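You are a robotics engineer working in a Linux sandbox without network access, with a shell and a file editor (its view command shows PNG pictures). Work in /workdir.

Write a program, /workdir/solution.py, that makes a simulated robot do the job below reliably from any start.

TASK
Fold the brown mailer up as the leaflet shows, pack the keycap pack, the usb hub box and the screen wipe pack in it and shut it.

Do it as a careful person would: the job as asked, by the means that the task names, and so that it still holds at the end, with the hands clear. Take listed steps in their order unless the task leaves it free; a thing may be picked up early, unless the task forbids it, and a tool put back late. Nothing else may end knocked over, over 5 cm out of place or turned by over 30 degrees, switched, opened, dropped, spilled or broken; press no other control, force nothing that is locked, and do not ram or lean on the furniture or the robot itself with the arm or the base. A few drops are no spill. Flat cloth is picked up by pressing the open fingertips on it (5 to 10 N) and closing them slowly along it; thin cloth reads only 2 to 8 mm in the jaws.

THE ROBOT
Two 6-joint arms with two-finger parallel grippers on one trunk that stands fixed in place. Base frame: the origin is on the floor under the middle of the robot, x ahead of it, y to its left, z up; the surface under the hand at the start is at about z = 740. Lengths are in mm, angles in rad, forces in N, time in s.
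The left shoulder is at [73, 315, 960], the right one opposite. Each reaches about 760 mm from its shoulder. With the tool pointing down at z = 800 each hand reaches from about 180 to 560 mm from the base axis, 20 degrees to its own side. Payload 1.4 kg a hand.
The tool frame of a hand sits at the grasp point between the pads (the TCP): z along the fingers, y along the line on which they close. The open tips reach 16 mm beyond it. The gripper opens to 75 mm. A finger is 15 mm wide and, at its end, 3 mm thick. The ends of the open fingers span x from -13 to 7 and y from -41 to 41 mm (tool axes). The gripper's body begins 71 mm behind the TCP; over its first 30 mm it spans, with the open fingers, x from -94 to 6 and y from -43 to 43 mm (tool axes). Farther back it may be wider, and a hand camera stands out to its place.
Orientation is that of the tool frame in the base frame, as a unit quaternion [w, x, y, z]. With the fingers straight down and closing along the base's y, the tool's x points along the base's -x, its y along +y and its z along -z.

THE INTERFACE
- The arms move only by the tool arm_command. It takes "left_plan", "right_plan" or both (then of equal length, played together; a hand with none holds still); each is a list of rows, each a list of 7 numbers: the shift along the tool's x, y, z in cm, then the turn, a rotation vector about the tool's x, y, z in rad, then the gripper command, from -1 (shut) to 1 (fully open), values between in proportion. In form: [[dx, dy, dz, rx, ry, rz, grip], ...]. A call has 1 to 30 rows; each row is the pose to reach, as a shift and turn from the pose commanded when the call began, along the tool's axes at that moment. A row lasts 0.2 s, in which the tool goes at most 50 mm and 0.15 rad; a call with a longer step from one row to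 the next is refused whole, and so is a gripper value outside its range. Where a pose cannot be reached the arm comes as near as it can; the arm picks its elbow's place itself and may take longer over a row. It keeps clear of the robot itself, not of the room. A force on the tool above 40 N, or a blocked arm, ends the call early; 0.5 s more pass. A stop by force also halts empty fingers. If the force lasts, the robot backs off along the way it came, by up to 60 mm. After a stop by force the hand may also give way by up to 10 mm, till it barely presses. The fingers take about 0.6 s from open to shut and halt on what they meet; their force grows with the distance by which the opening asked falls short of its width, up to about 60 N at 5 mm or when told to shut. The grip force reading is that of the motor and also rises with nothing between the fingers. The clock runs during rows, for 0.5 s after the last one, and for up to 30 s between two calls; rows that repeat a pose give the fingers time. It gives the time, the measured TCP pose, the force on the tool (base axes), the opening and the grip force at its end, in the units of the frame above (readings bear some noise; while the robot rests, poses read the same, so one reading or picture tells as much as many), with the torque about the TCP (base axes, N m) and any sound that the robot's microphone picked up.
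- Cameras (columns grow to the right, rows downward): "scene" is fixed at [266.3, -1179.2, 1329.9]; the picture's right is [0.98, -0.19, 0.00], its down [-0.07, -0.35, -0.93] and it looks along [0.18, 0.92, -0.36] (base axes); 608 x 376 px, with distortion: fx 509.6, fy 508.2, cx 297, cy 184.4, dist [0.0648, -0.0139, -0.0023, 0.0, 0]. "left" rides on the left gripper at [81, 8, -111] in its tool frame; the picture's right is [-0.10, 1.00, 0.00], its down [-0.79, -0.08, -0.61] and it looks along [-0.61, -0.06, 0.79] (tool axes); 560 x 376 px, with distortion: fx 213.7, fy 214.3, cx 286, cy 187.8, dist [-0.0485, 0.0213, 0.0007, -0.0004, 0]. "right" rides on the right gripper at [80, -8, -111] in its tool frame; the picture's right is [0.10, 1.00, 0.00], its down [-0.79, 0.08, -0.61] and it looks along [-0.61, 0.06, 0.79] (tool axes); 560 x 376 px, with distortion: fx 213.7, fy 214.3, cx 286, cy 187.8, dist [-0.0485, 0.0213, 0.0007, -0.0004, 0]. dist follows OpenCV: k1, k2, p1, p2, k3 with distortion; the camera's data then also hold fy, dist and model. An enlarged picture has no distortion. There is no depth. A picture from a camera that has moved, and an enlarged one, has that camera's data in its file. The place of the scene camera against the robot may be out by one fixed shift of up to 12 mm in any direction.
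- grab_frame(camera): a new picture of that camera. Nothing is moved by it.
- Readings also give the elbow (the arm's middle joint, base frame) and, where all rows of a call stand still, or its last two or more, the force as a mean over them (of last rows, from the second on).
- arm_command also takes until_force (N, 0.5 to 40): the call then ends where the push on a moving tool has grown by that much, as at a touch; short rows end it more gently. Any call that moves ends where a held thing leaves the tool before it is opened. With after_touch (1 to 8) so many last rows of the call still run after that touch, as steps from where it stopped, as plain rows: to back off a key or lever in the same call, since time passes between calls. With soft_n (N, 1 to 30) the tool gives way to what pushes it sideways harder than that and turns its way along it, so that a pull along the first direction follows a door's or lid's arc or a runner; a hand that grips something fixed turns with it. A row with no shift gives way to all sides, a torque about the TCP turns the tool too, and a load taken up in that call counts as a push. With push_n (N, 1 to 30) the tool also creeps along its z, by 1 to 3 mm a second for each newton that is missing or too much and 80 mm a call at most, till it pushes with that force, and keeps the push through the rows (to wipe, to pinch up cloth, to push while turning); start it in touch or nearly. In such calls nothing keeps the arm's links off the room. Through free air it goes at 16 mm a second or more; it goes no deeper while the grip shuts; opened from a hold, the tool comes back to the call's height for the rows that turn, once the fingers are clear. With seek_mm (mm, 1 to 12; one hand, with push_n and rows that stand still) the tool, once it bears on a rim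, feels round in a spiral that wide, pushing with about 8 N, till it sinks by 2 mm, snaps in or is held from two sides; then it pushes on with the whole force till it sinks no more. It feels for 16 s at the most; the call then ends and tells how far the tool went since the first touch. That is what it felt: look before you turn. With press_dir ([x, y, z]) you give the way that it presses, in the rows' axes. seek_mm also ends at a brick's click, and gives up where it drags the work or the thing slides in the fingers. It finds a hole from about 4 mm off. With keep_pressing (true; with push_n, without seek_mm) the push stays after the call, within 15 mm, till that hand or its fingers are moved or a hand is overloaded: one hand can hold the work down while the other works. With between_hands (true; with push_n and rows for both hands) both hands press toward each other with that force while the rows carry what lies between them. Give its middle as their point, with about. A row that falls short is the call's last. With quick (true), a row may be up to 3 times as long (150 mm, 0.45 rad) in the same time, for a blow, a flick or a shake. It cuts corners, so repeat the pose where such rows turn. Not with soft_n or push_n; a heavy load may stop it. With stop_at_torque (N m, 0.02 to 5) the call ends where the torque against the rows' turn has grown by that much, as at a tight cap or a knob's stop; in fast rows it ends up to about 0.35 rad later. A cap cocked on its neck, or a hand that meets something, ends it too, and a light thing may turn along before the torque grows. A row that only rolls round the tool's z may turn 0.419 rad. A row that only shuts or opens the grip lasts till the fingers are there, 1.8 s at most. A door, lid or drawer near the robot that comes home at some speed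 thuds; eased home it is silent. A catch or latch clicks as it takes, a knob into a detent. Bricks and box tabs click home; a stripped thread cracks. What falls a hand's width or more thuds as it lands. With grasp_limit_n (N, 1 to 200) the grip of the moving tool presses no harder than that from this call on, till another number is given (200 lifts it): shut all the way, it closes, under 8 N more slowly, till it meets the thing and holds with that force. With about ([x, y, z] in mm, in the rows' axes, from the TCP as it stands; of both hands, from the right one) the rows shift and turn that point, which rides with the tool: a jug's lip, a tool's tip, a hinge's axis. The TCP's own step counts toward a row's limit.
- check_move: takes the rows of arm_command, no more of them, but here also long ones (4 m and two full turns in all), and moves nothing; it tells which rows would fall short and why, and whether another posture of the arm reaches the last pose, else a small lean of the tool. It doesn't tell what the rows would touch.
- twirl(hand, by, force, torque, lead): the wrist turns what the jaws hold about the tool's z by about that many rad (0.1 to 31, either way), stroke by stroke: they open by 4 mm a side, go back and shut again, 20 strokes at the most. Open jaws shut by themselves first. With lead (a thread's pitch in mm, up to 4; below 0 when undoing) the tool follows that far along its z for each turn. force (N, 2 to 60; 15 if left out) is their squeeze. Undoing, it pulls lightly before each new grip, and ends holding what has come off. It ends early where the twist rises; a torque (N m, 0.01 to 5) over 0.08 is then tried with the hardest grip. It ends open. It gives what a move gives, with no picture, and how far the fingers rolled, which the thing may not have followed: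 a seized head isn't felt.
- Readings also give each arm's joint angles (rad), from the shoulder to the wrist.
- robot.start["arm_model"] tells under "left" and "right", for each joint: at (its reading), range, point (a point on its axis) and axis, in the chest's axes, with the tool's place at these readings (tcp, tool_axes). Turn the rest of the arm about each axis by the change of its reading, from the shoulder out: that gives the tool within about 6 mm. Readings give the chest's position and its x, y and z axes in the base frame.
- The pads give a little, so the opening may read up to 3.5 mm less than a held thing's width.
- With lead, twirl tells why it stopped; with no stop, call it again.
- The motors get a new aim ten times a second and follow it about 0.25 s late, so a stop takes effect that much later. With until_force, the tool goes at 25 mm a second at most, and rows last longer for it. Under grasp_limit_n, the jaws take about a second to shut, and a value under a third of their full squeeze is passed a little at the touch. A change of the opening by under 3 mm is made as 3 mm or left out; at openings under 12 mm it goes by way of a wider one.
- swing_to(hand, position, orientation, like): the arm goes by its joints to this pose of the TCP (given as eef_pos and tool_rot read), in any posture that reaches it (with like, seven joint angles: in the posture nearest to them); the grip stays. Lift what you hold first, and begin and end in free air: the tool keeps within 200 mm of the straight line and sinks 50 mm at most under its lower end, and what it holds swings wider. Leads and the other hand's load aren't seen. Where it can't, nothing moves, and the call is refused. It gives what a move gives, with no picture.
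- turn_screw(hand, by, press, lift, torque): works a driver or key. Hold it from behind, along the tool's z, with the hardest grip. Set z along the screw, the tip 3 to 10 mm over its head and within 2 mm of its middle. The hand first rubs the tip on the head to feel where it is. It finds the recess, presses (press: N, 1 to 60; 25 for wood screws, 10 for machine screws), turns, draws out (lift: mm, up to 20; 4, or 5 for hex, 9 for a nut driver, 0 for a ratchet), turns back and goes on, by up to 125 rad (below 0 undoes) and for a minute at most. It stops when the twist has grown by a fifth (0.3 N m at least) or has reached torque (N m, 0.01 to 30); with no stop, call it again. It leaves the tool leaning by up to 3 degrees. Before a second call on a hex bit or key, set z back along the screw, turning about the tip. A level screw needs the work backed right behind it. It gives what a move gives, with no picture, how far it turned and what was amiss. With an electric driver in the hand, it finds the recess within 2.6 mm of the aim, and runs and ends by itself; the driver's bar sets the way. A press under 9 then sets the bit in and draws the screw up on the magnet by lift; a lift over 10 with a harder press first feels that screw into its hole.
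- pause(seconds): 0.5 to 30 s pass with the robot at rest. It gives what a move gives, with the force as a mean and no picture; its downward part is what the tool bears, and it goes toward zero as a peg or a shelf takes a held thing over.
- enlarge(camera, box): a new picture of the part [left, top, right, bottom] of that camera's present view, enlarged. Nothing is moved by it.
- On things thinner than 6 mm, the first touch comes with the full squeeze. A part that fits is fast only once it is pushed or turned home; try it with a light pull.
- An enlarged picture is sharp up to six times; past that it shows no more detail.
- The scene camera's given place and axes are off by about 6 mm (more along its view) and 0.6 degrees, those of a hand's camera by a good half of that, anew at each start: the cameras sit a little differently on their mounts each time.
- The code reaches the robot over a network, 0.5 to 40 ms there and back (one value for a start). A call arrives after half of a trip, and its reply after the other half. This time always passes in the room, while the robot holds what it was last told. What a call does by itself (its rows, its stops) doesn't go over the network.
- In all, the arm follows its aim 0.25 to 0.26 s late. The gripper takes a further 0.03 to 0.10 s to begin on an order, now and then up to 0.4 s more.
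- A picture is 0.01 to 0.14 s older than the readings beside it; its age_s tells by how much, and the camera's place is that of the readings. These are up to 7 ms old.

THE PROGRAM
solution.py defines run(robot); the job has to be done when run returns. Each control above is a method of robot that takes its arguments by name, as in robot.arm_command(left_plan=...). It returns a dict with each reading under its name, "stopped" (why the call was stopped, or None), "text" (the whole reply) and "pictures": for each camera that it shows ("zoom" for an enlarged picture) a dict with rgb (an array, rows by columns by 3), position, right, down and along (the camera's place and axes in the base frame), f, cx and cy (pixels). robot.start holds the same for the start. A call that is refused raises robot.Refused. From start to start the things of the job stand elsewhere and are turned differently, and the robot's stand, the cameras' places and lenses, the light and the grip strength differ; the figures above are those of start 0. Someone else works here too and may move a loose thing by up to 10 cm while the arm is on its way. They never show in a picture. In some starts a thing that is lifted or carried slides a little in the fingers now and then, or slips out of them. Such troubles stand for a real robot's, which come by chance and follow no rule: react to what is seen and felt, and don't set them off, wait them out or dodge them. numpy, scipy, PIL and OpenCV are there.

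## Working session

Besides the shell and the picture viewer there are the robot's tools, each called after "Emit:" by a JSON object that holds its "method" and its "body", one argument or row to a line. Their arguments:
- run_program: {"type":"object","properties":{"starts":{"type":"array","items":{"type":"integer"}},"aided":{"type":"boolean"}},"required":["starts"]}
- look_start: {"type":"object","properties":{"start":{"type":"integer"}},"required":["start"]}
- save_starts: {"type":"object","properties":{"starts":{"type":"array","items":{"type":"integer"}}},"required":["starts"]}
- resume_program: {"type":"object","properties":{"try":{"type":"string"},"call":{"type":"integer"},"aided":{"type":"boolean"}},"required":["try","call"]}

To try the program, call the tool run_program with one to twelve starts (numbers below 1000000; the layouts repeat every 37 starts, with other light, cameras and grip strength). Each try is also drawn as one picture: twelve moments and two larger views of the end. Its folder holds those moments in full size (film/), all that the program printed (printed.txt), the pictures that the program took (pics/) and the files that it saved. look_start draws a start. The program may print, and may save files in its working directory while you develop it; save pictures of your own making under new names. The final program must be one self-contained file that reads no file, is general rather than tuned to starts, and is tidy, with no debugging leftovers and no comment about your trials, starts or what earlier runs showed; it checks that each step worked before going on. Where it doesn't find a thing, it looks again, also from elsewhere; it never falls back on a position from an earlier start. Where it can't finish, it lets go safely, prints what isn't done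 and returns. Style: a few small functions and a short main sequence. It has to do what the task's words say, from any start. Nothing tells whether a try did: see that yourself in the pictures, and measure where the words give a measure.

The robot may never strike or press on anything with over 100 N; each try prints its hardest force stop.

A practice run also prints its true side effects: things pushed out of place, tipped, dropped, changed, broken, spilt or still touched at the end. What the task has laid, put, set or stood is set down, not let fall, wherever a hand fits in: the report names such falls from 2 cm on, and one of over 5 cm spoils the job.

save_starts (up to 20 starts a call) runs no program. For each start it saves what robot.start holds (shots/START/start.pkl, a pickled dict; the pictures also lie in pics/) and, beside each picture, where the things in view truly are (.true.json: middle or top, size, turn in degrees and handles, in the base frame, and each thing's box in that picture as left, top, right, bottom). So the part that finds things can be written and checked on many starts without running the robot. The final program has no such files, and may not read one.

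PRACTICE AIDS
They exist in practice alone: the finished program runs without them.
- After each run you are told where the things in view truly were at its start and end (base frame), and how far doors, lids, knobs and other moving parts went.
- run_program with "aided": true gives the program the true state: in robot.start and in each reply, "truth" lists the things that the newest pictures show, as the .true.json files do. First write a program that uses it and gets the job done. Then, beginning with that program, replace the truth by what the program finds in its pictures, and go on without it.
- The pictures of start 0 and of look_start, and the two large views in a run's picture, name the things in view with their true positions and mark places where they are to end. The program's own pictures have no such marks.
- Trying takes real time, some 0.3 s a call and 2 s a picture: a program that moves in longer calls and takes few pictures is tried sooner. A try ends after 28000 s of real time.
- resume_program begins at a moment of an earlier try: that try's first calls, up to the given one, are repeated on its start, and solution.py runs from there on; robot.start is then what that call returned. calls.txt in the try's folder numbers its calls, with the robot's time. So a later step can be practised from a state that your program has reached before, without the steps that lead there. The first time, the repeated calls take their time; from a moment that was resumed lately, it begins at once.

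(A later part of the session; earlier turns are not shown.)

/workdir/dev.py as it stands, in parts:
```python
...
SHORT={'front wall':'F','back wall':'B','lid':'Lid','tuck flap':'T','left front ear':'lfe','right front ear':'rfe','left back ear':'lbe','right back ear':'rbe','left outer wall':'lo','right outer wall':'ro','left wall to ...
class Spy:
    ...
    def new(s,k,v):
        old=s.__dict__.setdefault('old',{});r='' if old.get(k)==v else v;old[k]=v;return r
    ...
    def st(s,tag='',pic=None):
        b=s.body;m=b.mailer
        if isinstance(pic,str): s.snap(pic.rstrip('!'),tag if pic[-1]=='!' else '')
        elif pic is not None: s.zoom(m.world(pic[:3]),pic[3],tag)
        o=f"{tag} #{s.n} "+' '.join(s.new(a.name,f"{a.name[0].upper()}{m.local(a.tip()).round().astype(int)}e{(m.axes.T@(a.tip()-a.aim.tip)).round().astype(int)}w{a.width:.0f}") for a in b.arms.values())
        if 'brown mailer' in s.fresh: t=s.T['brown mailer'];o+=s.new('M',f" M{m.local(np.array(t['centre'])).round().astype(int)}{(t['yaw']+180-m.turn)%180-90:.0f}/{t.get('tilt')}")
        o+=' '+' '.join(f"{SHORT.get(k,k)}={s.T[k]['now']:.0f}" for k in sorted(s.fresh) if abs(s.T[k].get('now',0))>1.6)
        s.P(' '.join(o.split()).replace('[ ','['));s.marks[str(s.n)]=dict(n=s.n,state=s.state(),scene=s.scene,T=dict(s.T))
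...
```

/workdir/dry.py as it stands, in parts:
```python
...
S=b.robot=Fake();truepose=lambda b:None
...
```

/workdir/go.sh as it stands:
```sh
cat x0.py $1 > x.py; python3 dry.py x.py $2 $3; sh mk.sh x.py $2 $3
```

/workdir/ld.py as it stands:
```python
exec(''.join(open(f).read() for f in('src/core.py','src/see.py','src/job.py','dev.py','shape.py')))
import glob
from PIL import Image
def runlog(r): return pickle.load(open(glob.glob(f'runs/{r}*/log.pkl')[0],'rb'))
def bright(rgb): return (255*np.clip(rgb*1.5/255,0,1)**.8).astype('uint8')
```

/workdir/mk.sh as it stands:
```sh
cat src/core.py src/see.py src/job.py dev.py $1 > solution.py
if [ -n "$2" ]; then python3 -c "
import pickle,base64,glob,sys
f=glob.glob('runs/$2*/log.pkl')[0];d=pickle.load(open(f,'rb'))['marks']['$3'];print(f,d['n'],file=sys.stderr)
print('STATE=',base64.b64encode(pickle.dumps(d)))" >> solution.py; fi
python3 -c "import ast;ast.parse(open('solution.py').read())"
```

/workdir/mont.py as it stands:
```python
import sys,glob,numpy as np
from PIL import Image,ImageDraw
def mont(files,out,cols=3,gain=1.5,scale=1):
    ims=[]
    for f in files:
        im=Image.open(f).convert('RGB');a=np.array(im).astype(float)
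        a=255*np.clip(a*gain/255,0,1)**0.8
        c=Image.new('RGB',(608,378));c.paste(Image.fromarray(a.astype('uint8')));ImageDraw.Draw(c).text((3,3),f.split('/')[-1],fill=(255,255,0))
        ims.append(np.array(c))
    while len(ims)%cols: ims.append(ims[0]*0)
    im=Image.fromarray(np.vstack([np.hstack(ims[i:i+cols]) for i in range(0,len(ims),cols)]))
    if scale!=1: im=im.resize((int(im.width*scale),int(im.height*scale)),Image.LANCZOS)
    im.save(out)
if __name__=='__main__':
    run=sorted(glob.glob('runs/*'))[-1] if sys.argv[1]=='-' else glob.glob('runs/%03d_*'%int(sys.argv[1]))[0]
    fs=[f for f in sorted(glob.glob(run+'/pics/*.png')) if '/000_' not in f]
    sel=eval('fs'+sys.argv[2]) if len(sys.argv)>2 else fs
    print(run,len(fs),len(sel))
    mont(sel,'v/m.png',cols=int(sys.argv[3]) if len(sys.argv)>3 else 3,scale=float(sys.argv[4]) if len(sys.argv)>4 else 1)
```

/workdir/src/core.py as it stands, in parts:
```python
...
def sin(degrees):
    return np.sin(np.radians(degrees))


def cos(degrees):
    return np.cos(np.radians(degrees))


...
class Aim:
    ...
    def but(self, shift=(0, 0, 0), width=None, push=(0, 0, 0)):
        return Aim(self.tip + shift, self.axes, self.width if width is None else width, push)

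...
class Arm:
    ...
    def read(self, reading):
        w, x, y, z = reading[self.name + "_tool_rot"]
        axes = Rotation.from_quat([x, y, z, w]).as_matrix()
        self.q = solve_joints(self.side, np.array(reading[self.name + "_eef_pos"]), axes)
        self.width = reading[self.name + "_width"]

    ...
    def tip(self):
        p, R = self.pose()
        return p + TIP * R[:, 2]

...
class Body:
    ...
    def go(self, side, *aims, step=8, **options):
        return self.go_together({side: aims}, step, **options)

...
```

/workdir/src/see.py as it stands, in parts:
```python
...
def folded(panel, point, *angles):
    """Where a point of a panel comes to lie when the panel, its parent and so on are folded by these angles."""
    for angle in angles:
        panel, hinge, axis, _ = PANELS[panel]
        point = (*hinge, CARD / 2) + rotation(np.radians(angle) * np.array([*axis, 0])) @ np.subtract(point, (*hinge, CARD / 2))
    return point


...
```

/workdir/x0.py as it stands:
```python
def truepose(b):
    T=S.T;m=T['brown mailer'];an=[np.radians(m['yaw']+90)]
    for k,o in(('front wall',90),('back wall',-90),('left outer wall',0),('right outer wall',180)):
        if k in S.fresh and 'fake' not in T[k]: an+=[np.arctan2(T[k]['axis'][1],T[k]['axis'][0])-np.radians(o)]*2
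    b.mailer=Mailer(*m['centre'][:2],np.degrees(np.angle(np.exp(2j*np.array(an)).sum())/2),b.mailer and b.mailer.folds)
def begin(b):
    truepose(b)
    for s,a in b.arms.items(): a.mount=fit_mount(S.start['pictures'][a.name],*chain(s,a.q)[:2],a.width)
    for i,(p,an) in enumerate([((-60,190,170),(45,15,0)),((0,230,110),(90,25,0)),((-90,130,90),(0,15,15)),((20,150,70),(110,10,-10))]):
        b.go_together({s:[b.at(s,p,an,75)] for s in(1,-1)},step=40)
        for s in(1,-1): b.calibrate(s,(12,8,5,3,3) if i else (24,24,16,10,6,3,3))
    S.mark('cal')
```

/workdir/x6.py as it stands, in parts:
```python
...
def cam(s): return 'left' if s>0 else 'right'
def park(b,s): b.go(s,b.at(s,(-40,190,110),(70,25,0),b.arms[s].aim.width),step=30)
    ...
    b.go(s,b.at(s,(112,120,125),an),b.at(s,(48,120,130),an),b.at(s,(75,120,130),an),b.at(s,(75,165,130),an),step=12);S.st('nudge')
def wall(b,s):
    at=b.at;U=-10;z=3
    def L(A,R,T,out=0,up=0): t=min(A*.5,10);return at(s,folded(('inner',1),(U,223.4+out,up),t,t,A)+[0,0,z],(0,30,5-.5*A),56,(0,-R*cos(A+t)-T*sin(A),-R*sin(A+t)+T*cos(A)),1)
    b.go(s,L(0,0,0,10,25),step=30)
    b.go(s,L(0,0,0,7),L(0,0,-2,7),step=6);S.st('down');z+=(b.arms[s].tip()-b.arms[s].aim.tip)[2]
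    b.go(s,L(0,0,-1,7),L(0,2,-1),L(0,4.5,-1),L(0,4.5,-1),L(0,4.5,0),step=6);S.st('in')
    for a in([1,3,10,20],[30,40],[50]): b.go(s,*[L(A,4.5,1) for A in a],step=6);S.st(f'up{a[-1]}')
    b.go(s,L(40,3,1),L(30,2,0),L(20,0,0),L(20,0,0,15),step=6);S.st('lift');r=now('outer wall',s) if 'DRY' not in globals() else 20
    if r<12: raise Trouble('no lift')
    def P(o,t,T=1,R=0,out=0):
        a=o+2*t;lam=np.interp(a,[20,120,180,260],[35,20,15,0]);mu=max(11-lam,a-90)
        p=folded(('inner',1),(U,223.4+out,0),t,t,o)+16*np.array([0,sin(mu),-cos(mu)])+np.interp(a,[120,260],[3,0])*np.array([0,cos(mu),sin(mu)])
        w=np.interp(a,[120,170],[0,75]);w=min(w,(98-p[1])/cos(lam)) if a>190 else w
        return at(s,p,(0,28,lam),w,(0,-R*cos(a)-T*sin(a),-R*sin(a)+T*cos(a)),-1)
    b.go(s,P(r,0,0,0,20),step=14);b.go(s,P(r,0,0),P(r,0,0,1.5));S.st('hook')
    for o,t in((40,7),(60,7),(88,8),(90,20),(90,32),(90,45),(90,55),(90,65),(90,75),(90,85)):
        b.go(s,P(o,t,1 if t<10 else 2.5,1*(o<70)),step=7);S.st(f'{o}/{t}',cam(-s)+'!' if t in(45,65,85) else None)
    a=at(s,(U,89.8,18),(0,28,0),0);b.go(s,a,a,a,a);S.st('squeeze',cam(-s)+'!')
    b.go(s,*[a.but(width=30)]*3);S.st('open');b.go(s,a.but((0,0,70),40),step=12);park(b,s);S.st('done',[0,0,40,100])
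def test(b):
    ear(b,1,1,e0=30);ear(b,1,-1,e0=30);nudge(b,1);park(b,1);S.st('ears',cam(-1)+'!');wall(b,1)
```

```bash
cd /workdir && cat o.py dry.py opt.py p1.py
```

```text
import sys,glob,pickle,os
from mont import mont
from PIL import Image
a=sys.argv[1:];run=sorted(glob.glob('runs/*'))[-1]
if a and a[0][0]!='[': run=glob.glob(f'runs/{a.pop(0)}*')[0]
if not a or a[-1]!='q': print(open(run+'/out.txt').read())
L=pickle.load(open(run+'/log.pkl','rb'))['log'];fs=[];os.makedirs('/tmp/p',exist_ok=True);al=[]
for l in L:
    f=f"/tmp/p/{l['n']}_{l['cam']}_{l['tag']}.png";Image.fromarray(l['pic']['rgb']).save(f);al.append((l['n'],f))
    if l['tag']: fs.append(f)
if a and a[0][0]=='[': fs=eval('fs'+a[0]) if ':' in a[0] else [f for n,f in al if n in eval(a[0])]
print(run,len(fs))
if fs: mont(fs,'v/m.png',cols=2 if len(fs) in(2,4) else 3 if len(fs)<=9 else 4,scale=.75 if len(fs)<=9 else .65)
import sys,inspect
exec(open('ld.py').read());exec(compile(open(sys.argv[1]).read(),'x','exec'))
d=runlog(sys.argv[2])['marks'][sys.argv[3]];b=Job.__new__(Job);b.__dict__.update(loads(d['state']))
rows={1:[],-1:[]};adv=Arm.advance
def advance(s,aim):
    r=adv(s,aim);rows[s.side].append((s.wanted,aim));return r
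Arm.advance=advance
def panel_gap(Z,m):
    R,t=m.frames();best=(99,'','')
    for k,X in Z.items():
        if k=='finger': X=X[np.tile(_F[:,2]<-12,2)]
        for i,(n,pn) in enumerate(PANELS.items()):
            L=(X[:,:3]-t[i])@R[i];O=np.float32(pn[3]);near=(abs(L[:,2])<X[:,3]+8)&(L[:,:2]>O.min(0)-45).all(1)&(L[:,:2]<O.max(0)+45).all(1)
            for l,r in zip(L[near],X[near,3]):
                g=np.hypot(max(0,-cv2.pointPolygonTest(O,(l[0],l[1]),True)),l[2])-r-1.5
                if g<best[0]: best=(round(g),k,n)
    return best
SEEN=set()
class Fake:
    T=d["T"];fresh=set();n=0;last=None
    def reading(s):
        r=dict(text='',stopped=None)
        for a in b.arms.values():
            p,R=chain(a.side,a.wanted)[:2];q=Rotation.from_matrix(R).as_quat();r.update({a.name+'_eef_pos':p,a.name+'_tool_rot':[q[3],*q[:3]],a.name+'_width':a.aim.width})
        return r
    def arm_command(s,**k):
        n=max(map(len,rows.values()));W={}
        def bad(k,v,*x):
            if k not in W or v<W[k][0]: W[k]=(round(float(v),2),*x)
        for i in sorted(set(range(0,n,max(1,n//6)))|{n-1}):
            Z={}
            for sd,a in b.arms.items():
                q,aim=rows[sd][i] if rows[sd] else (a.wanted,a.aim);Z[sd]=spheres(sd,solve_joints(sd,aim.tip-TIP*aim.axes[:,2],aim.axes),aim.width)
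                if not rows[sd]: continue
                if joint_room(q)<.1: bad('room%d'%sd,joint_room(q),q.round(2).tolist())
                for nm,X in Z[sd].items():
                    z=(X[:,2]-X[:,3]).min()-740
                    if nm!='finger' and z<22: bad('table',z,sd,nm)
                    g=(np.hypot(np.clip(X[:,0]-130,0,None),np.clip(abs(X[:,2]-870)-22,0,None))-X[:,3]).min()
                    if nm!='upper' and g<15: bad('platform',g,sd,nm)
                g=panel_gap(Z[sd],b.mailer)
                if g[0]<4 and not(g[2]=='front' and aim.width<35 and g[1]=='finger'): bad('panel',*g,sd,i)
            g=gap(Z[1],Z[-1])
            if g[0]<20: bad('arms',*g,i)
        ln=[f.lineno for f in inspect.stack() if f.filename=='x' or f.function not in('arm_command','go','go_together','<module>')][:2]
        if W and str(ln) not in SEEN: SEEN.add(str(ln));print(ln,n,W)
        rows[1].clear();rows[-1].clear();return s.reading()
    def pause(s,**k): return s.reading()
    def __getattr__(s,n): return lambda *a,**k:None
S=b.robot=Fake();truepose=lambda b:None
if len(sys.argv)>4:
    old=b.mailer;b.mailer=Mailer(*map(float,sys.argv[4:7]),old.folds)
    for a in b.arms.values(): a.aim=Aim(b.mailer.world(old.local(a.aim.tip)),b.mailer.axes@old.axes.T@a.aim.axes,a.aim.width);a.wanted=a.joints(a.aim)
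DRY=True;test(b)
from ld import *
from scipy.optimize import minimize
from scipy.spatial.distance import cdist
DT=[]
for n,pn in PANELS.items():
    im=np.full((700,700),255,np.uint8);cv2.fillPoly(im,[np.int32(np.round(pn[3]))[:,::-1]+[350,250]],0);DT.append(cv2.distanceTransform(im,cv2.DIST_L2,5))
DT=np.array(DT);NAMES=list(PANELS)
import ld
FD=np.tile(16-ld._F[:,2],2)
def pgap(X,fr):
    R,t=fr;L=np.einsum('pnj,pjk->pnk',X[None,:,:3]-t[:,None],R)
    i=np.clip(L[...,0].round().astype(int)+250,0,699);j=np.clip(L[...,1].round().astype(int)+350,0,699)
    return np.hypot(DT[np.arange(len(DT))[:,None],i,j],L[...,2])-X[:,3]-1.5
def F(**k):
    d=dict.fromkeys(PANELS,0.);M=dict(fe='front ear',be='back ear',o='outer',t='top',i='inner',w='wing')
    for n,a in k.items():
        if n in PANELS: d[n]=a
        elif n in M: d[M[n],1]=d[M[n],-1]=a
        else: d[M[n[1:]],1 if n[0]=='l' else -1]=a
    return d
def margins(m,fr,hands,skip=20):
    out=[];Z={}
    for s,(pt,an,w,*fg) in hands.items():
        R=m.axes@attitude(s,*an);p=m.world(np.array(pt)*[1,s,1])-TIP*R[:,2]-sum(fg)*s*w/2*R[:,1];q=solve_joints(s,p,R)
        out.append((joint_room(q)*100-5,f'room{s}j{np.argmin(np.r_[np.minimum(q-LOWER,UPPER-q),q[2]+1.1])}'));Z[s]=z=spheres(s,q,w)
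        for k,X in z.items():
            if k=='upper': continue
            sc=1
            if k=='finger': X=X[FD>skip];sc=np.maximum(1,70/FD[FD>skip])
            g=pgap(X,fr)*sc;out.append((g.min(),f'{k}{s}-{NAMES[g.min(1).argmin()]}'))
            out.append((((X[:,2]-X[:,3]-740)*sc).min()-5,f'{k}{s}-table'))
            out.append(((np.hypot(np.clip(X[:,0]-130,0,None),np.clip(abs(X[:,2]-870)-22,0,None))-X[:,3]).min()-8,f'{k}{s}-platform'))
    if len(Z)==2:
        A,B=(np.vstack([X[::3] if k in('finger','rail') else X for k,X in z.items() if k!='upper']) for z in Z.values());out.append(((cdist(A[:,:3],B[:,:3])-A[:,3:]-B[:,3]).min()-12,'arms'))
    return out
CANON=[(360,10,3),(385,-10,-3)]
def best(frames,x0,bounds=None,poses=CANON,cap=25,pull=.02,tries=2,skip=20):
    """frames(x)->[(folds,{side:(pt,angles,width)})]"""
    x0=np.array(x0,float);MS=[[(m,m.frames()) for m in(Mailer(*p,f) for p in poses)] for f,_ in frames(x0)]
    def allm(x): return [(g,f'{i}:{n}') for i,(ms,(_,h)) in enumerate(zip(MS,frames(x))) for m,fr in ms for g,n in margins(m,fr,h,skip)]
    def res(x): return np.r_[np.clip(cap-np.array([g for g,_ in allm(x)]),0,None)**1.5,(x-x0)*pull*10]
    bounds=np.array(bounds or [(v-90,v+90) for v in x0],float).T;bounds[1]+=1e-3;r=None;rng=np.random.default_rng(0)
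    for t in range(tries):
        s=np.clip(x0+rng.normal(0,15,len(x0))*(t>0),*bounds)
        f=least_squares(lambda y:res(y-1000),s+1000,bounds=bounds+1000,diff_step=1e-3,max_nfev=25,x_scale=10.)
        if r is None or f.cost<r.cost: r=f
    x=(r.x-1000).round() if tries else x0;w={}
    for g,n in sorted(allm(x)): w.setdefault(n,round(g))
    print(x.astype(int).tolist(),list(w.items())[:6]);return x
def onback(A,r,v,off=5): return (56.5+r*cos(A)+off*sin(A),v,1.5+r*sin(A)-off*cos(A))
def onfront(A,r,v,off=5): return (-56.5-r*cos(A)-off*sin(A),v,1.5+r*sin(A)-off*cos(A))
from opt import *
def ear(sg,e,d=43,z=38,off=6): return (sg*(56.5-d*sin(e)+off*cos(e)),90+d*cos(e)+off*sin(e),z)
W=dict(front=90,back=88,lid=2)
import opt
opt.DT[1]=99
def roll(o,t,w): return folded(('inner',1),(0,208,-1),t,t,o)
print('side');x=best(lambda x:[(F(**W,fe=88,be=88,ro=o,rt=t,ri=t),{-1:(roll(o,t,0)+[x[2],0,0],(0,x[0],r),min(75,96-roll(o,t,0)[1]),-1),1:((-56.5,55,45),(90,x[3],0),3)}) for o,t,r in((90,45,x[1]),(90,65,x[1]/2),(90,88,0))],[35,10,0,35],tries=1,skip=70)
H=((-56.5,55,45),(90,x[3],0),3)
print('front ear');best(lambda x:[(F(**W,rfe=e),{-1:(ear(-1,e),x,0),1:H}) for e in(-15,45,90,135)],[80,42,-5],tries=1,skip=30)
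print('back ear');best(lambda x:[(F(**W,rbe=e),{-1:(ear(1,e),x[:3]+(x[3:]-x[:3])*np.clip(e/90,0,1),0),1:H}) for e in(-20,20,50,90,135)],[20,10,55,60,45,5],tries=2,skip=30)
print('back ear');best(lambda x:[(F(**W,rbe=e),{-1:(ear(1,e),x,0),1:H}) for e in(-20,20,50,90,135)],[20,40,40],tries=2,skip=30)
print('lift');best(lambda x:[(F(**W,fe=80,be=80,ro=o,rt=o/5,ri=o/5),{-1:(folded(('inner',1),(0,223.4,0),o/5,o/5,o),(0,x[0],5-.5*o),50,1),1:H}) for o in(0,50)],[25],tries=1,skip=40)
```

```bash
cd /workdir && python3 o.py && cat ld.py shape.py | head -60
```

```text
back ear #153 L[33 57 44]e[4 -2 6]w0 R[-59 -56 46]e[-3 -1 1]w2 M[-2 0 2]0/0 B=71 F=90 lbe=136 lfe=68 rbe=63 rfe=68
rel #155 L[-10 123 50]e[1 3 0]w0 R[-59 -56 46]e[-2 -1 1]w2 B=71 F=90 lbe=80 lfe=51 rbe=63 rfe=68
front ear #157 L[-33 56 38]e[-5 -3 0]w0 B=70 F=90 lbe=80 lfe=150 rbe=63 rfe=68
rel #159 L[14 119 50]e[3 -1 0]w0 R[-59 -55 46]e[-2 0 1]w2 B=70 F=90 lbe=80 lfe=89 rbe=63 rfe=68
nudge #161 L[75 168 129]e[0 3 -1]w0 M[-2 1 2]0/0 B=87 F=90 lbe=80 rbe=63 rfe=68
ears #163 L[-44 182 111]e[-4 -8 1]w0 B=87 F=90 lfe=89 rbe=63 rfe=68
down #165 L[-13 203 6]e[-3 0 1]w56 B=87 F=90 lbe=80 lfe=89 rbe=63 rfe=68
in #166 L[-13 198 6]e[-3 2 0]w56 B=87 F=90 lbe=80 lfe=89 rbe=63 rfe=68
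up20 #167 L[-14 178 62]e[-4 1 -3]w56 B=87 F=90 lbe=80 lfe=89 li=14 lo=12 rbe=63 rfe=68
up40 #168 L[-10 127 91]e[0 -23 -4]w56 B=87 F=90 lbe=80 lfe=89 rbe=63 rfe=68
up50 #169 L[-12 112 98]e[-2 -21 -8]w56 B=87 F=90 lbe=80 lfe=89 rbe=63 rfe=68
lift #170 L[-8 190 75]e[2 1 0]w56 R[-58 -55 46]e[-2 0 1]w2 B=87 F=90 lbe=80 lfe=89 rbe=63 rfe=68
Traceback (most recent call last):
  File "solution.py", line 528, in run
    S.body=b;test(b)
             ~~~~^^^
  File "solution.py", line 580, in test
    ear(b,1,1,e0=30);ear(b,1,-1,e0=30);nudge(b,1);park(b,1);S.st('ears',cam(-1)+'!');wall(b,1)
                                                                                     ~~~~^^^^^
  File "solution.py", line 568, in wall
    if r<12: raise Trouble('no lift')
             ^^^^^^^^^^^^^^^^^^^^^^^^
sol.Trouble: no lift

fail #171 B=87 F=90 lbe=80 lfe=89 lt=6 rbe=63 rfe=68

runs/030_start14 2
exec(''.join(open(f).read() for f in('src/core.py','src/see.py','src/job.py','dev.py','shape.py')))
import glob
from PIL import Image
def runlog(r): return pickle.load(open(glob.glob(f'runs/{r}*/log.pkl')[0],'rb'))
def bright(rgb): return (255*np.clip(rgb*1.5/255,0,1)**.8).astype('uint8')
def _grid(lo,hi,d=12): return np.stack(np.meshgrid(*[np.linspace(a,b,int(abs(b-a)/d)+2) for a,b in zip(lo,hi)]),-1).reshape(-1,3)
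_F=np.array([(x,y,z) for z in np.linspace(16,-62,14) for x in np.linspace(np.interp(-z,[-16,28,51,62],[-7,-45,-90,-90]),6,int(3+(16-z)/9)) for y in(0,np.interp(-z,[-16,10,51],[3,8,25])*(1 if x>-20 else .5))])
_RAIL=_grid((-92,-46,-88),(4,46,-68))
def spheres(side,q,w):
    p,R,P,A=chain(side,q);T=lambda X,r:np.c_[p+X@R.T,np.full(len(X),r)];L=lambda a,b,r,n=8:np.c_[np.linspace(a,b,n),np.full(n,r)]
    f=_F+[0,w/2,0];d=unit(P[3]-P[2]);up=np.cross(d,A[2]);k=P[2]+60*(up*.971+d*.238)+45*d
    return dict(finger=T(np.vstack([f,f*[1,-1,1]]),0),rail=T(_RAIL,2),motor=L(P[4],P[4]+50*R[:,2],33,4),knob=L(P[4]+45*A[4],P[4]+75*A[4],35,3),wrist=np.vstack([L(P[3],P[4],33,4),L(P[3]-15*A[3],P[3]+15*A[3],33,2)]),
      cam=np.vstack([T(np.linspace([-15,0,-115],[81,8*side,-120],8),7),T(np.array([[90,8*side,-122.]]),19)]),fore=np.vstack([L(k,P[3],30,10),L(P[2],k,38,3)]),upper=L(P[1],P[2],40,10))
def gap(A,B):
    from scipy.spatial.distance import cdist
    return min(((cdist(a[:,:3],b[:,:3])-a[:,3:]-b[:,3]).min(),i,j) for i,a in A.items() for j,b in B.items() if 'upper' not in(i,j))
```

View /workdir/v/m.png

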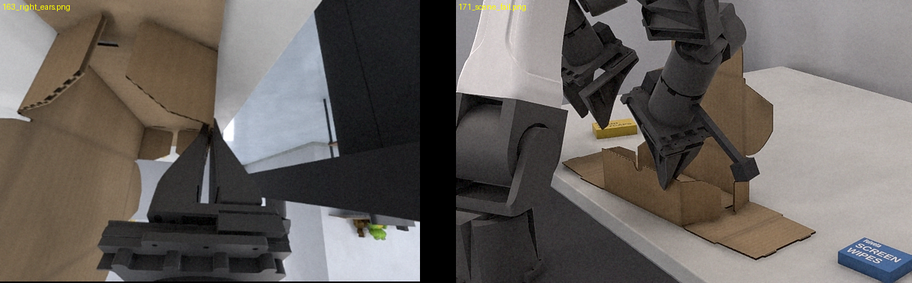

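```bash
cd /workdir && python3 - <<'E'
s=open('x6.py').read()
s=s[:s.index('def wall')]+'''def wall(b,s):
    at=b.at;U=-10;z=4.5
    def L(v,h,roll,R=0,T=0): return at(s,(U,v,h+z),(0,30,roll),56,(0,-R,T),1)
    b.go(s,L(234,25,8),step=30)
    b.go(s,L(231,0,8),L(231,0,8,0,-2),step=6);S.st('down');z+=(b.arms[s].tip()-b.arms[s].aim.tip)[2]
    b.go(s,L(231,0,8,0,-1),L(223.4,0,8,2,-1),L(223.4,0,8,4,-1),L(223.4,0,8,4,-1),L(223.4,0,8,4,0),step=6);S.st('in')
    b.go(s,L(223,8,12,4,1),L(219,28,35,3.5,1),step=4);S.st('up',cam(s))
    b.go(s,L(195,28,45,2,1),step=5);S.st('plough',cam(s)+'!')
    def P(o,t,T=1,out=0,f=-1):
        a=o+2*t;lam=np.interp(a,[40,120,180,260],[45,20,15,0]);mu=max(-lam,a-90)
        p=folded(('inner',1),(U,223.4+out,0),t,t,o)+18*np.array([0,sin(mu),-cos(mu)])*0
        p=folded(('inner',1),(U,205+out,-1.5-(f<0)*np.interp(a,[120,260],[3,0])),t,t,o)
        w=56 if f>0 else min(75,(98-p[1])/cos(lam)) if a>190 else 75
        return at(s,p,(0,28,lam),w,(0,-T*sin(a),T*cos(a)),f)
    for o,t in((30,12),(60,12),(88,12),(90,30),(90,45)):
        b.go(s,P(o,t,1,0,1),step=7);S.st(f'{o}/{t}',cam(-s) if t==45 else None)
    b.go(s,P(90,30,1,0,1),P(85,18,1,0,1),P(55,15,0,0,1),P(50,15,0,40,1),step=9);S.st('rest',cam(-s)+'!')
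    b.go(s,P(30,12,0,40),P(30,12,0),step=20)
    for o,t in((60,20),(90,20),(90,32),(90,45),(90,55),(90,65),(90,75),(90,85)):
        b.go(s,P(o,t,1 if t<30 else 2.5),step=7);S.st(f'{o}/{t}',cam(-s)+'!' if t in(45,65,85) else None)
    a=at(s,(U,89.8,18),(0,28,0),0);b.go(s,a,a,a,a);S.st('squeeze',cam(-s)+'!')
    b.go(s,*[a.but(width=30)]*3);S.st('open');b.go(s,a.but((0,0,70),40),step=12);park(b,s);S.st('done',[0,0,40,100])
def test(b):
    wall(b,1)
'''
open('x6.py','w').write(s)
E
sh go.sh x6.py 030 163
```

```text
[45, 53] 5 {'arms': (19.58, 'finger', 'finger', 4)}
[46, 53] 19 {'arms': (8.8, 'finger', 'finger', 0)}
[49, 53] 2 {'panel': (3.0, 'finger', ('front ear', 1), 1, 1)}
[50, 53] 4 {'panel': (1.0, 'finger', ('front ear', 1), 1, 0)}runs/030_start14/log.pkl 163
```

Emit:
{"method": "resume_program", "body": {
  "try": "030_start14",
  "call": 163,
  "aided": true
}}

```text
start 14: the program ran to its end; ended at 455 s after 33 calls; force stops 0; side effects: parcel front is still touched; picture: runs/031_start14/film.png
truly, at the start (base frame, mm): brown mailer middle [391.0, -1.0, 741.0], turned -85.0 degrees; keycap pack middle [450.0, 319.0, 749.0], turned -15.0 degrees; brown mailer inside top [395.0, -1.0, 743.0], turned -85.0 degrees; usb hub box middle [552.0, 203.0, 749.0], turned -135.0 degrees; screen wipe pack middle [459.0, -332.0, 748.0], turned -82.0 degrees; brown mailer right front ear middle [314.0, -123.0, 741.0], turned to -0.0 degrees (shut 90.0, open 0.0); brown mailer right outer wall middle [402.0, -126.0, 741.0], turned to -0.0 degrees (shut 90.0, open 0.0); brown mailer front wall middle [304.0, -9.0, 741.0], turned to -0.0 degrees (shut 90.0, open 0.0); brown mailer right wall top middle [404.0, -161.0, 741.0], turned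 to 0.0 degrees (shut 90.0, open 0.0); brown mailer right inner wall middle [407.0, -195.0, 741.0], turned to 0.0 degrees (shut 90.0, open 0.0); brown mailer right back ear middle [487.0, -109.0, 741.0], turned to 0.0 degrees (shut 90.0, open 0.0); brown mailer back wall middle [479.0, 6.0, 741.0], turned to -0.0 degrees (shut 90.0, open 0.0); brown mailer left front ear middle [295.0, 106.0, 741.0], turned to -0.0 degrees (shut 90.0, open 0.0); brown mailer left outer wall middle [381.0, 123.0, 741.0], turned to -0.0 degrees (shut 90.0, open 0.0); brown mailer right lid wing middle [574.0, -92.0, 741.0], turned to 0.0 degrees (shut 90.0, open 0.0); brown mailer left wall top middle [378.0, 158.0, 741.0], turned to 0.0 degrees (shut 90.0, open 0.0)
truly, at the end (base frame, mm): brown mailer middle [390.0, -2.0, 742.0], turned -85.0 degrees; keycap pack middle [450.0, 319.0, 749.0], turned -15.0 degrees; usb hub box middle [552.0, 203.0, 749.0], turned -135.0 degrees; screen wipe pack middle [459.0, -332.0, 748.0], turned -82.0 degrees; brown mailer right front ear middle [366.0, -104.0, 772.0], turned to 67.8 degrees (shut 90.0, open 0.0); brown mailer front wall middle [334.0, -7.0, 773.0], turned to 90.2 degrees (shut 90.0, open 0.0); brown mailer right outer wall middle [401.0, -127.0, 742.0], turned to 0.3 degrees (shut 90.0, open 0.0); brown mailer right back ear middle [435.0, -100.0, 773.0], turned to 63.1 degrees (shut 90.0, open 0.0); brown mailer left inner wall middle [373.0, 189.0, 753.0], turned to 23.5 degrees (shut 90.0, open 0.0); brown mailer right wall top middle [404.0, -161.0, 742.0], turned to -0.3 degrees (shut 90.0, open 0.0); brown mailer left wall top middle [376.0, 157.0, 742.0], turned to -1.5 degrees (shut 90.0, open 0.0); brown mailer back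 wall middle [448.0, 3.0, 773.0], turned to 86.6 degrees (shut 90.0, open 0.0); brown mailer right lid wing middle [462.0, -101.0, 860.0], turned to 0.0 degrees (shut 90.0, open 0.0); brown mailer left front ear middle [351.0, 85.0, 772.0], turned to 89.3 degrees (shut 90.0, open 0.0); brown mailer left lid wing middle [442.0, 108.0, 860.0], turned to 1.4 degrees (shut 90.0, open 0.0); brown mailer left outer wall middle [379.0, 122.0, 742.0], turned to 0.3 degrees (shut 90.0, open 0.0)
truly, parts that move: brown mailer right front ear turns from 90 (shut) to 0 (open) degrees: -0 at the start, -0 to 67.9 on the way, 67.8 at the end; brown mailer right outer wall turns from 90 (shut) to 0 (open) degrees: -0 at the start, -0 to 0.3 on the way, 0.3 at the end; brown mailer front wall turns from 90 (shut) to 0 (open) degrees: -0 at the start, -0 to 90.4 on the way, 90.2 at the end; brown mailer right wall top turns from 90 (shut) to 0 (open) degrees: 0 at the start, -0.3 to 0 on the way, -0.3 at the end; brown mailer right inner wall turns from 90 (shut) to 0 (open) degrees: 0 at the start, 0 to 0.3 on the way, 0.3 at the end; brown mailer right back ear turns from 90 (shut) to 0 (open) degrees: 0 at the start, 0 to 63.2 on the way, 63.1 at the end; brown mailer back wall turns from 90 (shut) to 0 (open) degrees: -0 at the start, -0 to 87.4 on the way, 86.6 at the end; brown mailer left front ear turns from 90 (shut) to 0 (open) degrees: -0 at the start, -0 to 150 on the way, 89.3 at the end
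```

```bash
cd /workdir && python3 o.py
```

```text
down #165 L[-14 204 7]e[-4 1 -1]w56 R[-59 -55 46]e[-2 0 1]w2 M[-2 1 2]0/0 B=87 F=90 lbe=80 lfe=89 rbe=63 rfe=68
in #166 L[-14 200 7]e[-4 5 -1]w56 R[-58 -55 46]e[-2 0 1]w2 B=87 F=90 lbe=80 lfe=89 rbe=63 rfe=68
up #168 L[-12 202 45]e[-2 6 -3]w56 B=87 F=90 lbe=80 lfe=89 li=6 lo=6 lt=6 rbe=63 rfe=68
plough #170 L[-7 203 33]e[3 28 -18]w57 R[-58 -56 46]e[-2 -1 1]w2 M[-1 0 2]0/0 B=87 F=90 lbe=80 lfe=89 li=6 lt=6 rbe=63 rfe=68
30/12 #171 L[0 163 90]e[10 4 2]w56 R[-57 -56 46]e[-1 -1 1]w2 M[2 -3 2]-2/0 B=87 F=90 lbe=80 lfe=89 li=50 lo=6 lt=14 rbe=63 rfe=68
60/12 #172 L[-11 104 121]e[-1 -6 3]w56 M[1 -2 2]-2/0 B=87 F=90 lbe=80 lfe=89 rbe=63 rfe=68
88/12 #173 L[-13 48 124]e[-3 -7 2]w56 B=87 F=90 lbe=80 lfe=89 rbe=63 rfe=68
90/30 #174 L[-14 29 99]e[-4 1 -3]w56 B=87 F=90 lbe=80 lfe=89 rbe=63 rfe=68
90/45 #176 L[-15 23 74]e[-5 4 -5]w56 B=87 F=90 lbe=80 lfe=89 rbe=63 rfe=68
rest #178 L[-10 130 151]e[0 0 0]w56 M[1 -2 2]-1/0 B=87 F=90 lbe=80 lfe=89 rbe=63 rfe=68
60/20 #180 L[-11 152 90]e[-1 -6 2]w75 B=87 F=90 lbe=80 lfe=89 li=24 rbe=63 rfe=68
90/20 #181 L[-12 101 94]e[-2 -3 0]w75 R[-57 -56 46]e[0 -1 1]w2 B=87 F=90 lbe=80 lfe=89 li=24 rbe=63 rfe=68
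90/32 #182 L[-17 92 76]e[-7 1 -6]w75 B=87 F=90 lbe=80 lfe=89 li=24 rbe=63 rfe=68
90/45 #184 L[-18 90 56]e[-8 8 -9]w75 B=87 F=90 lbe=80 lfe=89 li=24 rbe=63 rfe=68
90/55 #185 L[-20 84 43]e[-10 11 -11]w52 B=87 F=90 lbe=80 lfe=89 li=24 rbe=63 rfe=68
90/65 #187 L[-21 90 30]e[-11 14 -10]w46 B=87 F=90 lbe=80 lfe=89 li=24 rbe=63 rfe=68
90/75 #188 L[-20 97 23]e[-10 16 -8]w35 B=87 F=90 lbe=80 lfe=89 li=24 rbe=63 rfe=68
90/85 #190 L[-18 101 19]e[-8 14 -5]w21 B=87 F=90 lbe=80 lfe=78 li=24 rbe=63 rfe=68
squeeze #192 L[-17 92 18]e[-7 2 0]w2 R[-56 -53 46]e[0 2 1]w2 M[1 2 2]-1/0 B=87 F=90 lbe=80 lfe=91 li=24 rbe=63 rfe=68
open #193 L[-18 91 19]e[-8 1 1]w30 B=87 F=90 lbe=80 lfe=89 li=24 rbe=63 rfe=68
done #196 L[-39 193 109]e[1 3 -1]w39 B=87 F=90 lfe=89 li=24 rbe=63 rfe=68
Traceback (most recent call last):
  File "/workdir/o.py", line 9, in <module>
    f=f"/tmp/p/{l['n']}_{l['cam']}_{l['tag']}.png";Image.fromarray(l['pic']['rgb']).save(f);al.append((l['n'],f))
                                                   ~~~~~~~~~~~~~~~~~~~~~~~~~~~~~~~~~~~~~^^^
FileNotFoundError: [Errno 2] No such file or directory: '/tmp/p/184_right_90/45.png'
```

View /workdir/v/m.png

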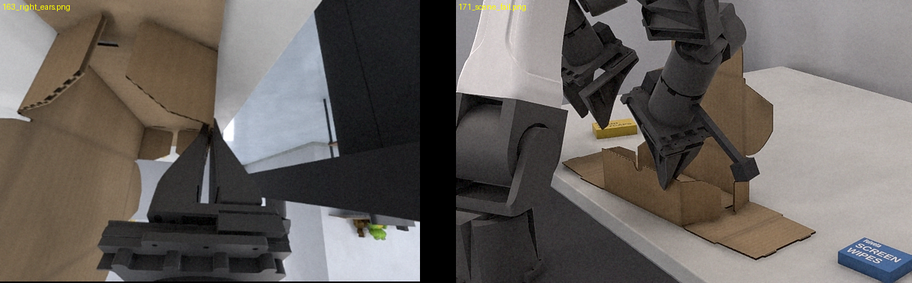

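```bash
cd /workdir && sed -i "s|{l\['tag'\]}.png|{l['tag'].replace('/','-')}.png|" o.py && python3 - <<'E'
s=open('dev.py').read()
s=s.replace('''' '.join(f"{SHORT.get(k,k)}={s.T[k]['now']:.0f}" for k in sorted(s.fresh) if abs(s.T[k].get('now',0))>1.6)''','''' '.join(s.new(k,f"{SHORT.get(k,k)}={round(s.T[k]['now'])}") for k in sorted(s.fresh) if abs(s.T[k].get('now',0))>1.6 or k in s.__dict__.get('old',{}))''')
open('dev.py','w').write(s)
s=open('x6.py').read()
s=s[:s.index('def wall')]+'''def wall(b,s):
    at=b.at;U=-5;z=4.5
    def L(A,R=0,T=0,r=63.4,up=0): return at(s,(U,160+r*cos(A),z+up+r*sin(A)),(0,30,8+A/3),56,(0,-R*cos(A)-T*sin(A),T*cos(A)-R*sin(A)),1)
    b.go(s,L(0,r=74,up=25),step=30)
    b.go(s,L(0,r=71),L(0,0,-2,71),step=6);S.st('down');z+=(b.arms[s].tip()-b.arms[s].aim.tip)[2]
    b.go(s,L(0,0,-1,71),L(0,2,-1),L(0,4,-1),L(0,4,-1),L(0,4,0),step=6);S.st('in')
    b.go(s,L(8,4,1),L(20,4,1),L(35,3,1),step=4);S.st('up',cam(s))
    b.go(s,L(50,2,1),L(70,1,1),step=5);S.st('up')
    b.go(s,L(75,0,1,40),step=5);S.st('slid',cam(s)+'!')
    def P(o,t,i,T=1,out=0,f=-1):
        a=o+t+i;lam=np.interp(a,[80,120,180,260],[33,20,15,0])
        p=folded(('inner',1),(U,203+out,-1.5-(f<0)*np.interp(a,[120,260],[3,0])),i,t,o)
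        w=56 if f>0 else min(75,(98-p[1])/cos(lam)) if a>190 else 75
        return at(s,p,(0,28,lam),w,(0,-T*sin(a),T*cos(a)),f)
    for x in((20,12,55),(55,12,55),(88,12,55),(90,45,55)):
        b.go(s,P(*x,1,0,1),step=7);S.st(f'{x}',cam(-s)+'!' if x[1]==45 else None)
    b.go(s,P(90,20,45,.5,0,1),P(55,15,40,0,0,1),P(45,15,35,0,40,1),step=9);S.st('rest',cam(-s)+'!')
    b.go(s,P(35,15,35,0,40),P(35,15,35,0),step=20)
    for x in((60,25,45),(90,25,45),(90,45,50),(90,55,60),(90,65,65),(90,75,75),(90,85,85)):
        b.go(s,P(*x,1 if x[1]<30 else 2),step=7);S.st(f'{x}',cam(-s)+'!' if x[1] in(65,85) else None)
    a=at(s,(U,89.8,18),(0,28,0),0);b.go(s,a,a,a,a);S.st('squeeze',cam(-s)+'!')
    b.go(s,*[a.but(width=30)]*3);S.st('open');b.go(s,a.but((0,0,70),40),step=12);park(b,s);S.st('done',[0,0,40,100])
def test(b):
    wall(b,1)
'''
open('x6.py','w').write(s)
E
sh go.sh x6.py 030 163
```

```text
[45, 53] 5 {'arms': (6.34, 'finger', 'finger', 4)}
[46, 53] 17 {'arms': (7.61, 'finger', 'finger', 0)}
[49, 53] 2 {'panel': (3.0, 'finger', ('front ear', 1), 1, 1)}
[50, 53] 5 {'panel': (-1.0, 'finger', ('front ear', 1), 1, 0)}runs/030_start14/log.pkl 163
```

Emit:
{"method": "resume_program", "body": {
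  "try": "030_start14",
  "call": 163,
  "aided": true
}}

```text
start 14: the program ran to its end; ended at 454 s after 31 calls; force stops 0; side effects: parcel front is still touched; picture: runs/032_start14/film.png
truly, at the start (base frame, mm): brown mailer middle [391.0, -1.0, 741.0], turned -85.0 degrees; keycap pack middle [450.0, 319.0, 749.0], turned -15.0 degrees; brown mailer inside top [395.0, -1.0, 743.0], turned -85.0 degrees; usb hub box middle [552.0, 203.0, 749.0], turned -135.0 degrees; screen wipe pack middle [459.0, -332.0, 748.0], turned -82.0 degrees; brown mailer right front ear middle [314.0, -123.0, 741.0], turned to -0.0 degrees (shut 90.0, open 0.0); brown mailer right outer wall middle [402.0, -126.0, 741.0], turned to -0.0 degrees (shut 90.0, open 0.0); brown mailer front wall middle [304.0, -9.0, 741.0], turned to -0.0 degrees (shut 90.0, open 0.0); brown mailer right wall top middle [404.0, -161.0, 741.0], turned to 0.0 degrees (shut 90.0, open 0.0); brown mailer right inner wall middle [407.0, -195.0, 741.0], turned to 0.0 degrees (shut 90.0, open 0.0); brown mailer right back ear middle [487.0, -109.0, 741.0], turned to 0.0 degrees (shut 90.0, open 0.0); brown mailer back wall middle [479.0, 6.0, 741.0], turned to -0.0 degrees (shut 90.0, open 0.0); brown mailer left front ear middle [295.0, 106.0, 741.0], turned to -0.0 degrees (shut 90.0, open 0.0); brown mailer left outer wall middle [381.0, 123.0, 741.0], turned to -0.0 degrees (shut 90.0, open 0.0); brown mailer right lid wing middle [574.0, -92.0, 741.0], turned to 0.0 degrees (shut 90.0, open 0.0); brown mailer left wall top middle [378.0, 158.0, 741.0], turned to 0.0 degrees (shut 90.0, open 0.0)
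truly, at the end (base frame, mm): brown mailer middle [386.0, -3.0, 742.0], turned -83.0 degrees; keycap pack middle [450.0, 319.0, 749.0], turned -15.0 degrees; usb hub box middle [552.0, 203.0, 749.0], turned -135.0 degrees; screen wipe pack middle [459.0, -332.0, 748.0], turned -82.0 degrees; brown mailer right front ear middle [365.0, -105.0, 772.0], turned to 67.9 degrees (shut 90.0, open 0.0); brown mailer front wall middle [330.0, -9.0, 773.0], turned to 89.9 degrees (shut 90.0, open 0.0); brown mailer left inner wall middle [371.0, 128.0, 817.0], turned to 34.4 degrees (shut 90.0, open 0.0); brown mailer right outer wall middle [401.0, -127.0, 742.0], turned to 0.4 degrees (shut 90.0, open 0.0); brown mailer left wall top middle [370.0, 139.0, 786.0], turned to 37.5 degrees (shut 90.0, open 0.0); brown mailer right back ear middle [436.0, -99.0, 774.0], turned to 63.1 degrees (shut 90.0, open 0.0); brown mailer right wall top middle [405.0, -162.0, 742.0], turned to -0.3 degrees (shut 90.0, open 0.0); brown mailer left outer wall middle [373.0, 114.0, 762.0], turned to 40.1 degrees (shut 90.0, open 0.0); brown mailer back wall middle [447.0, 4.0, 773.0], turned to 82.4 degrees (shut 90.0, open 0.0); brown mailer left front ear middle [345.0, 83.0, 772.0], turned to 89.3 degrees (shut 90.0, open 0.0); brown mailer left lid wing middle [445.0, 110.0, 859.0], turned to 1.4 degrees (shut 90.0, open 0.0); brown mailer right lid wing middle [469.0, -99.0, 859.0], turned to 0.0 degrees (shut 90.0, open 0.0)
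truly, parts that move: brown mailer right front ear turns from 90 (shut) to 0 (open) degrees: -0 at the start, -0 to 67.9 on the way, 67.9 at the end; brown mailer right outer wall turns from 90 (shut) to 0 (open) degrees: -0 at the start, -0 to 0.4 on the way, 0.4 at the end; brown mailer front wall turns from 90 (shut) to 0 (open) degrees: -0 at the start, -0 to 90.3 on the way, 89.9 at the end; brown mailer right wall top turns from 90 (shut) to 0 (open) degrees: 0 at the start, -0.3 to 0 on the way, -0.3 at the end; brown mailer right inner wall turns from 90 (shut) to 0 (open) degrees: 0 at the start, 0 to 0 on the way, 0 at the end; brown mailer right back ear turns from 90 (shut) to 0 (open) degrees: 0 at the start, 0 to 63.1 on the way, 63.1 at the end; brown mailer back wall turns from 90 (shut) to 0 (open) degrees: -0 at the start, -0 to 87.4 on the way, 82.4 at the end; brown mailer left front ear turns from 90 (shut) to 0 (open) degrees: -0 at the start, -0 to 94.3 on the way, 89.3 at the end
```

```bash
cd /workdir && python3 o.py
```

```text
down #165 L[-9 204 8]e[-4 0 -1]w56 R[-59 -55 46]e[-2 0 1]w2 M[-2 1 2]0/0 B=87 F=90 lbe=80 lfe=89 rbe=63 rfe=68
in #166 L[-9 201 7]e[-4 5 -1]w56
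up #168 L[-8 196 44]e[-3 11 -6]w56 li=7 lo=7 lt=7
up #169 L[-5 168 73]e[0 11 -5]w56 li=15 lo=12 lt=29
slid #171 L[-6 151 54]e[-1 4 -3]w56 li=11 lo=17 lt=28
(20, 12, 55) #172 L[-7 139 80]e[-2 -1 -1]w56 li=5 lo=36 lt=19
(55, 12, 55) #173 L[-8 90 101]e[-3 3 -3]w56 B=83 lbe=86 li=4 lo=72 lt=17
(88, 12, 55) #174 L[-8 53 91]e[-3 20 -8]w56 M[-2 1 1]0/0 lbe=90 lfe=90 li=10 lo=90 lt=40
(90, 45, 55) #176 L[-6 38 71]e[-1 16 0]w56 li=15 lt=86
rest #178 L[-3 114 147]e[2 1 2]w56 M[-2 1 2]0/0 B=84 lbe=81 lfe=89 li=2 lo=48 lt=42
(60, 25, 45) #180 L[-6 137 86]e[-1 -3 1]w75 B=82 lbe=85 lo=71 lt=48
(90, 25, 45) #181 L[-8 97 74]e[-3 6 -4]w75 lbe=90 lfe=90 li=5 lo=90 lt=64
(90, 45, 50) #182 L[-8 91 58]e[-3 6 -3]w75 R[-58 -55 46]e[-2 0 1]w2 M[-2 1 1]0/0 li=25 lt=72
(90, 55, 60) #183 L[-5 78 52]e[0 4 1]w49 B=83 li=35 lt=79
(90, 65, 65) #185 L[-6 74 43]e[-1 -2 1]w46 li=40 lt=85
(90, 75, 75) #186 L[-5 80 34]e[0 -1 2]w35 B=84 li=59 lt=88
(90, 85, 85) #188 L[-5 84 32]e[0 -3 6]w20 li=74 lt=89
squeeze #190 L[-5 87 32]e[0 -3 14]w17 lbe=92 lfe=94 li=86 lt=80
open #191 L[-6 87 33]e[-1 -3 15]w30 lbe=89 lfe=89 li=83 lo=88 lt=76
done #194 L[-39 193 110]e[1 3 0]w40 R[-59 -55 46]e[-2 0 1]w2 M[-3 1 2]1/0 B=82 li=34 lo=40 lt=38

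runs/032_start14 7
```

View /workdir/v/m.png

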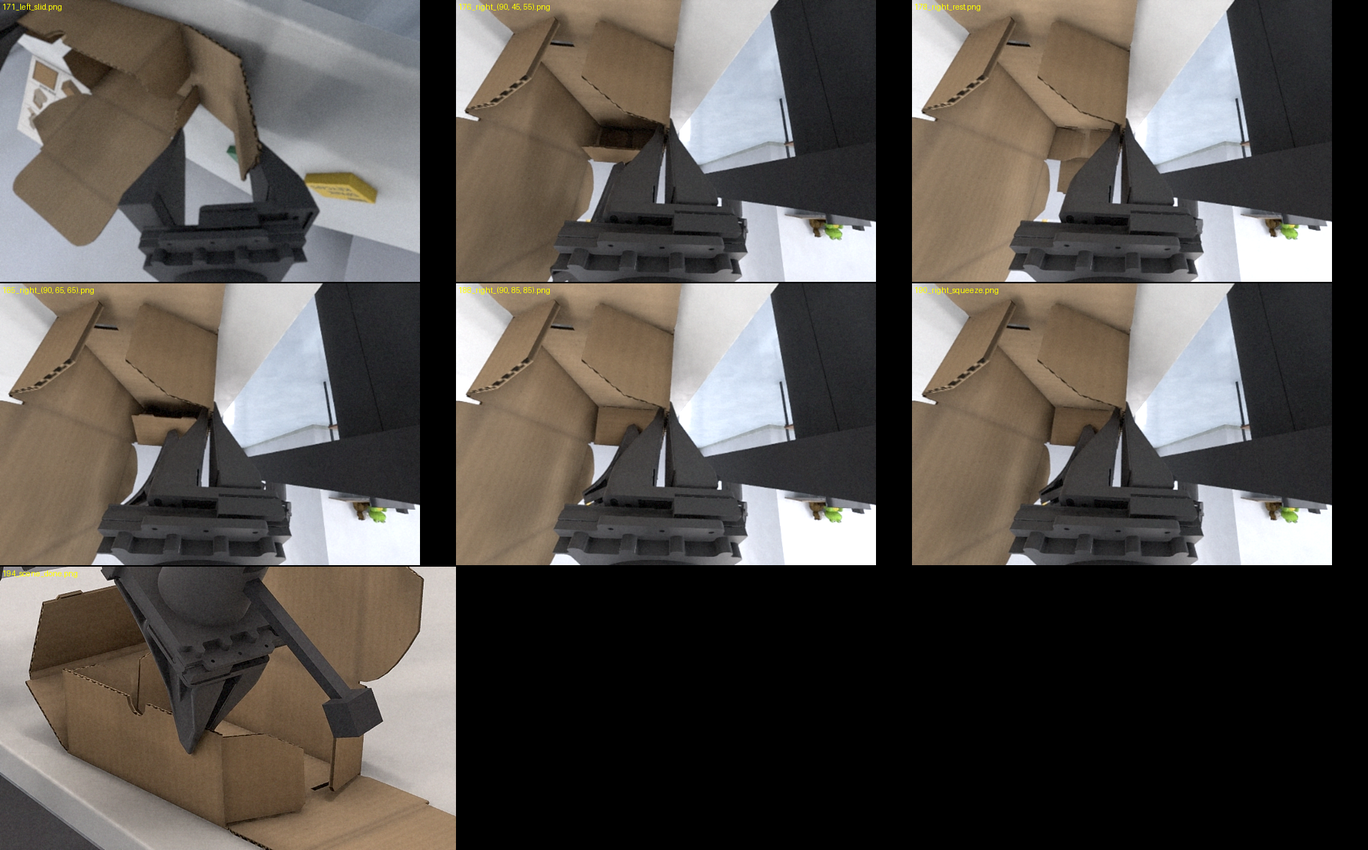

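```bash
cd /workdir && cat x6.py > x7.py && cat >> x7.py <<'E'
def test(b):
    s=1;U=-5
    def Q(v,z,w,push=(0,0,0)): return b.at(s,(U,v,z),(0,28,0),w,push,-1)
    b.go(s,Q(48,22,50),Q(56,11,42),Q(62,10,35),step=5);S.st('low')
    b.go(s,Q(70,10,27),Q(70,10,27),step=5);S.st('27')
    b.go(s,Q(76,11,21),Q(76,11,21),step=5);S.st('21')
    b.go(s,Q(81,12,15),Q(81,12,15),step=5);S.st('15')
    a=Q(89.8,13,0);b.go(s,a,a,a,a);S.st('squeeze',cam(-s)+'!');S.P(S.last['text'])
    b.go(s,*[a.but(width=30)]*3);S.st('open',cam(s)+'!')
E
sh go.sh x7.py 032 186
```

```text
[57] 7 {'panel': (1.0, 'finger', ('front ear', 1), 1, 6)}
[58] 2 {'panel': (1.0, 'finger', ('front ear', 1), 1, 0)}
[59] 2 {'panel': (1.0, 'finger', ('front ear', 1), 1, 0)}
[60] 2 {'panel': (0.0, 'finger', ('front ear', 1), 1, 0)}
[61] 4 {'panel': (1.0, 'finger', ('front ear', 1), 1, 0)}Traceback (most recent call last):
  File "/workdir/dry.py", line 54, in <module>
    DRY=True;test(b)
             ~~~~^^^
  File "x", line 61, in test
TypeError: 'NoneType' object is not subscriptable
runs/032_start14/log.pkl 186
```

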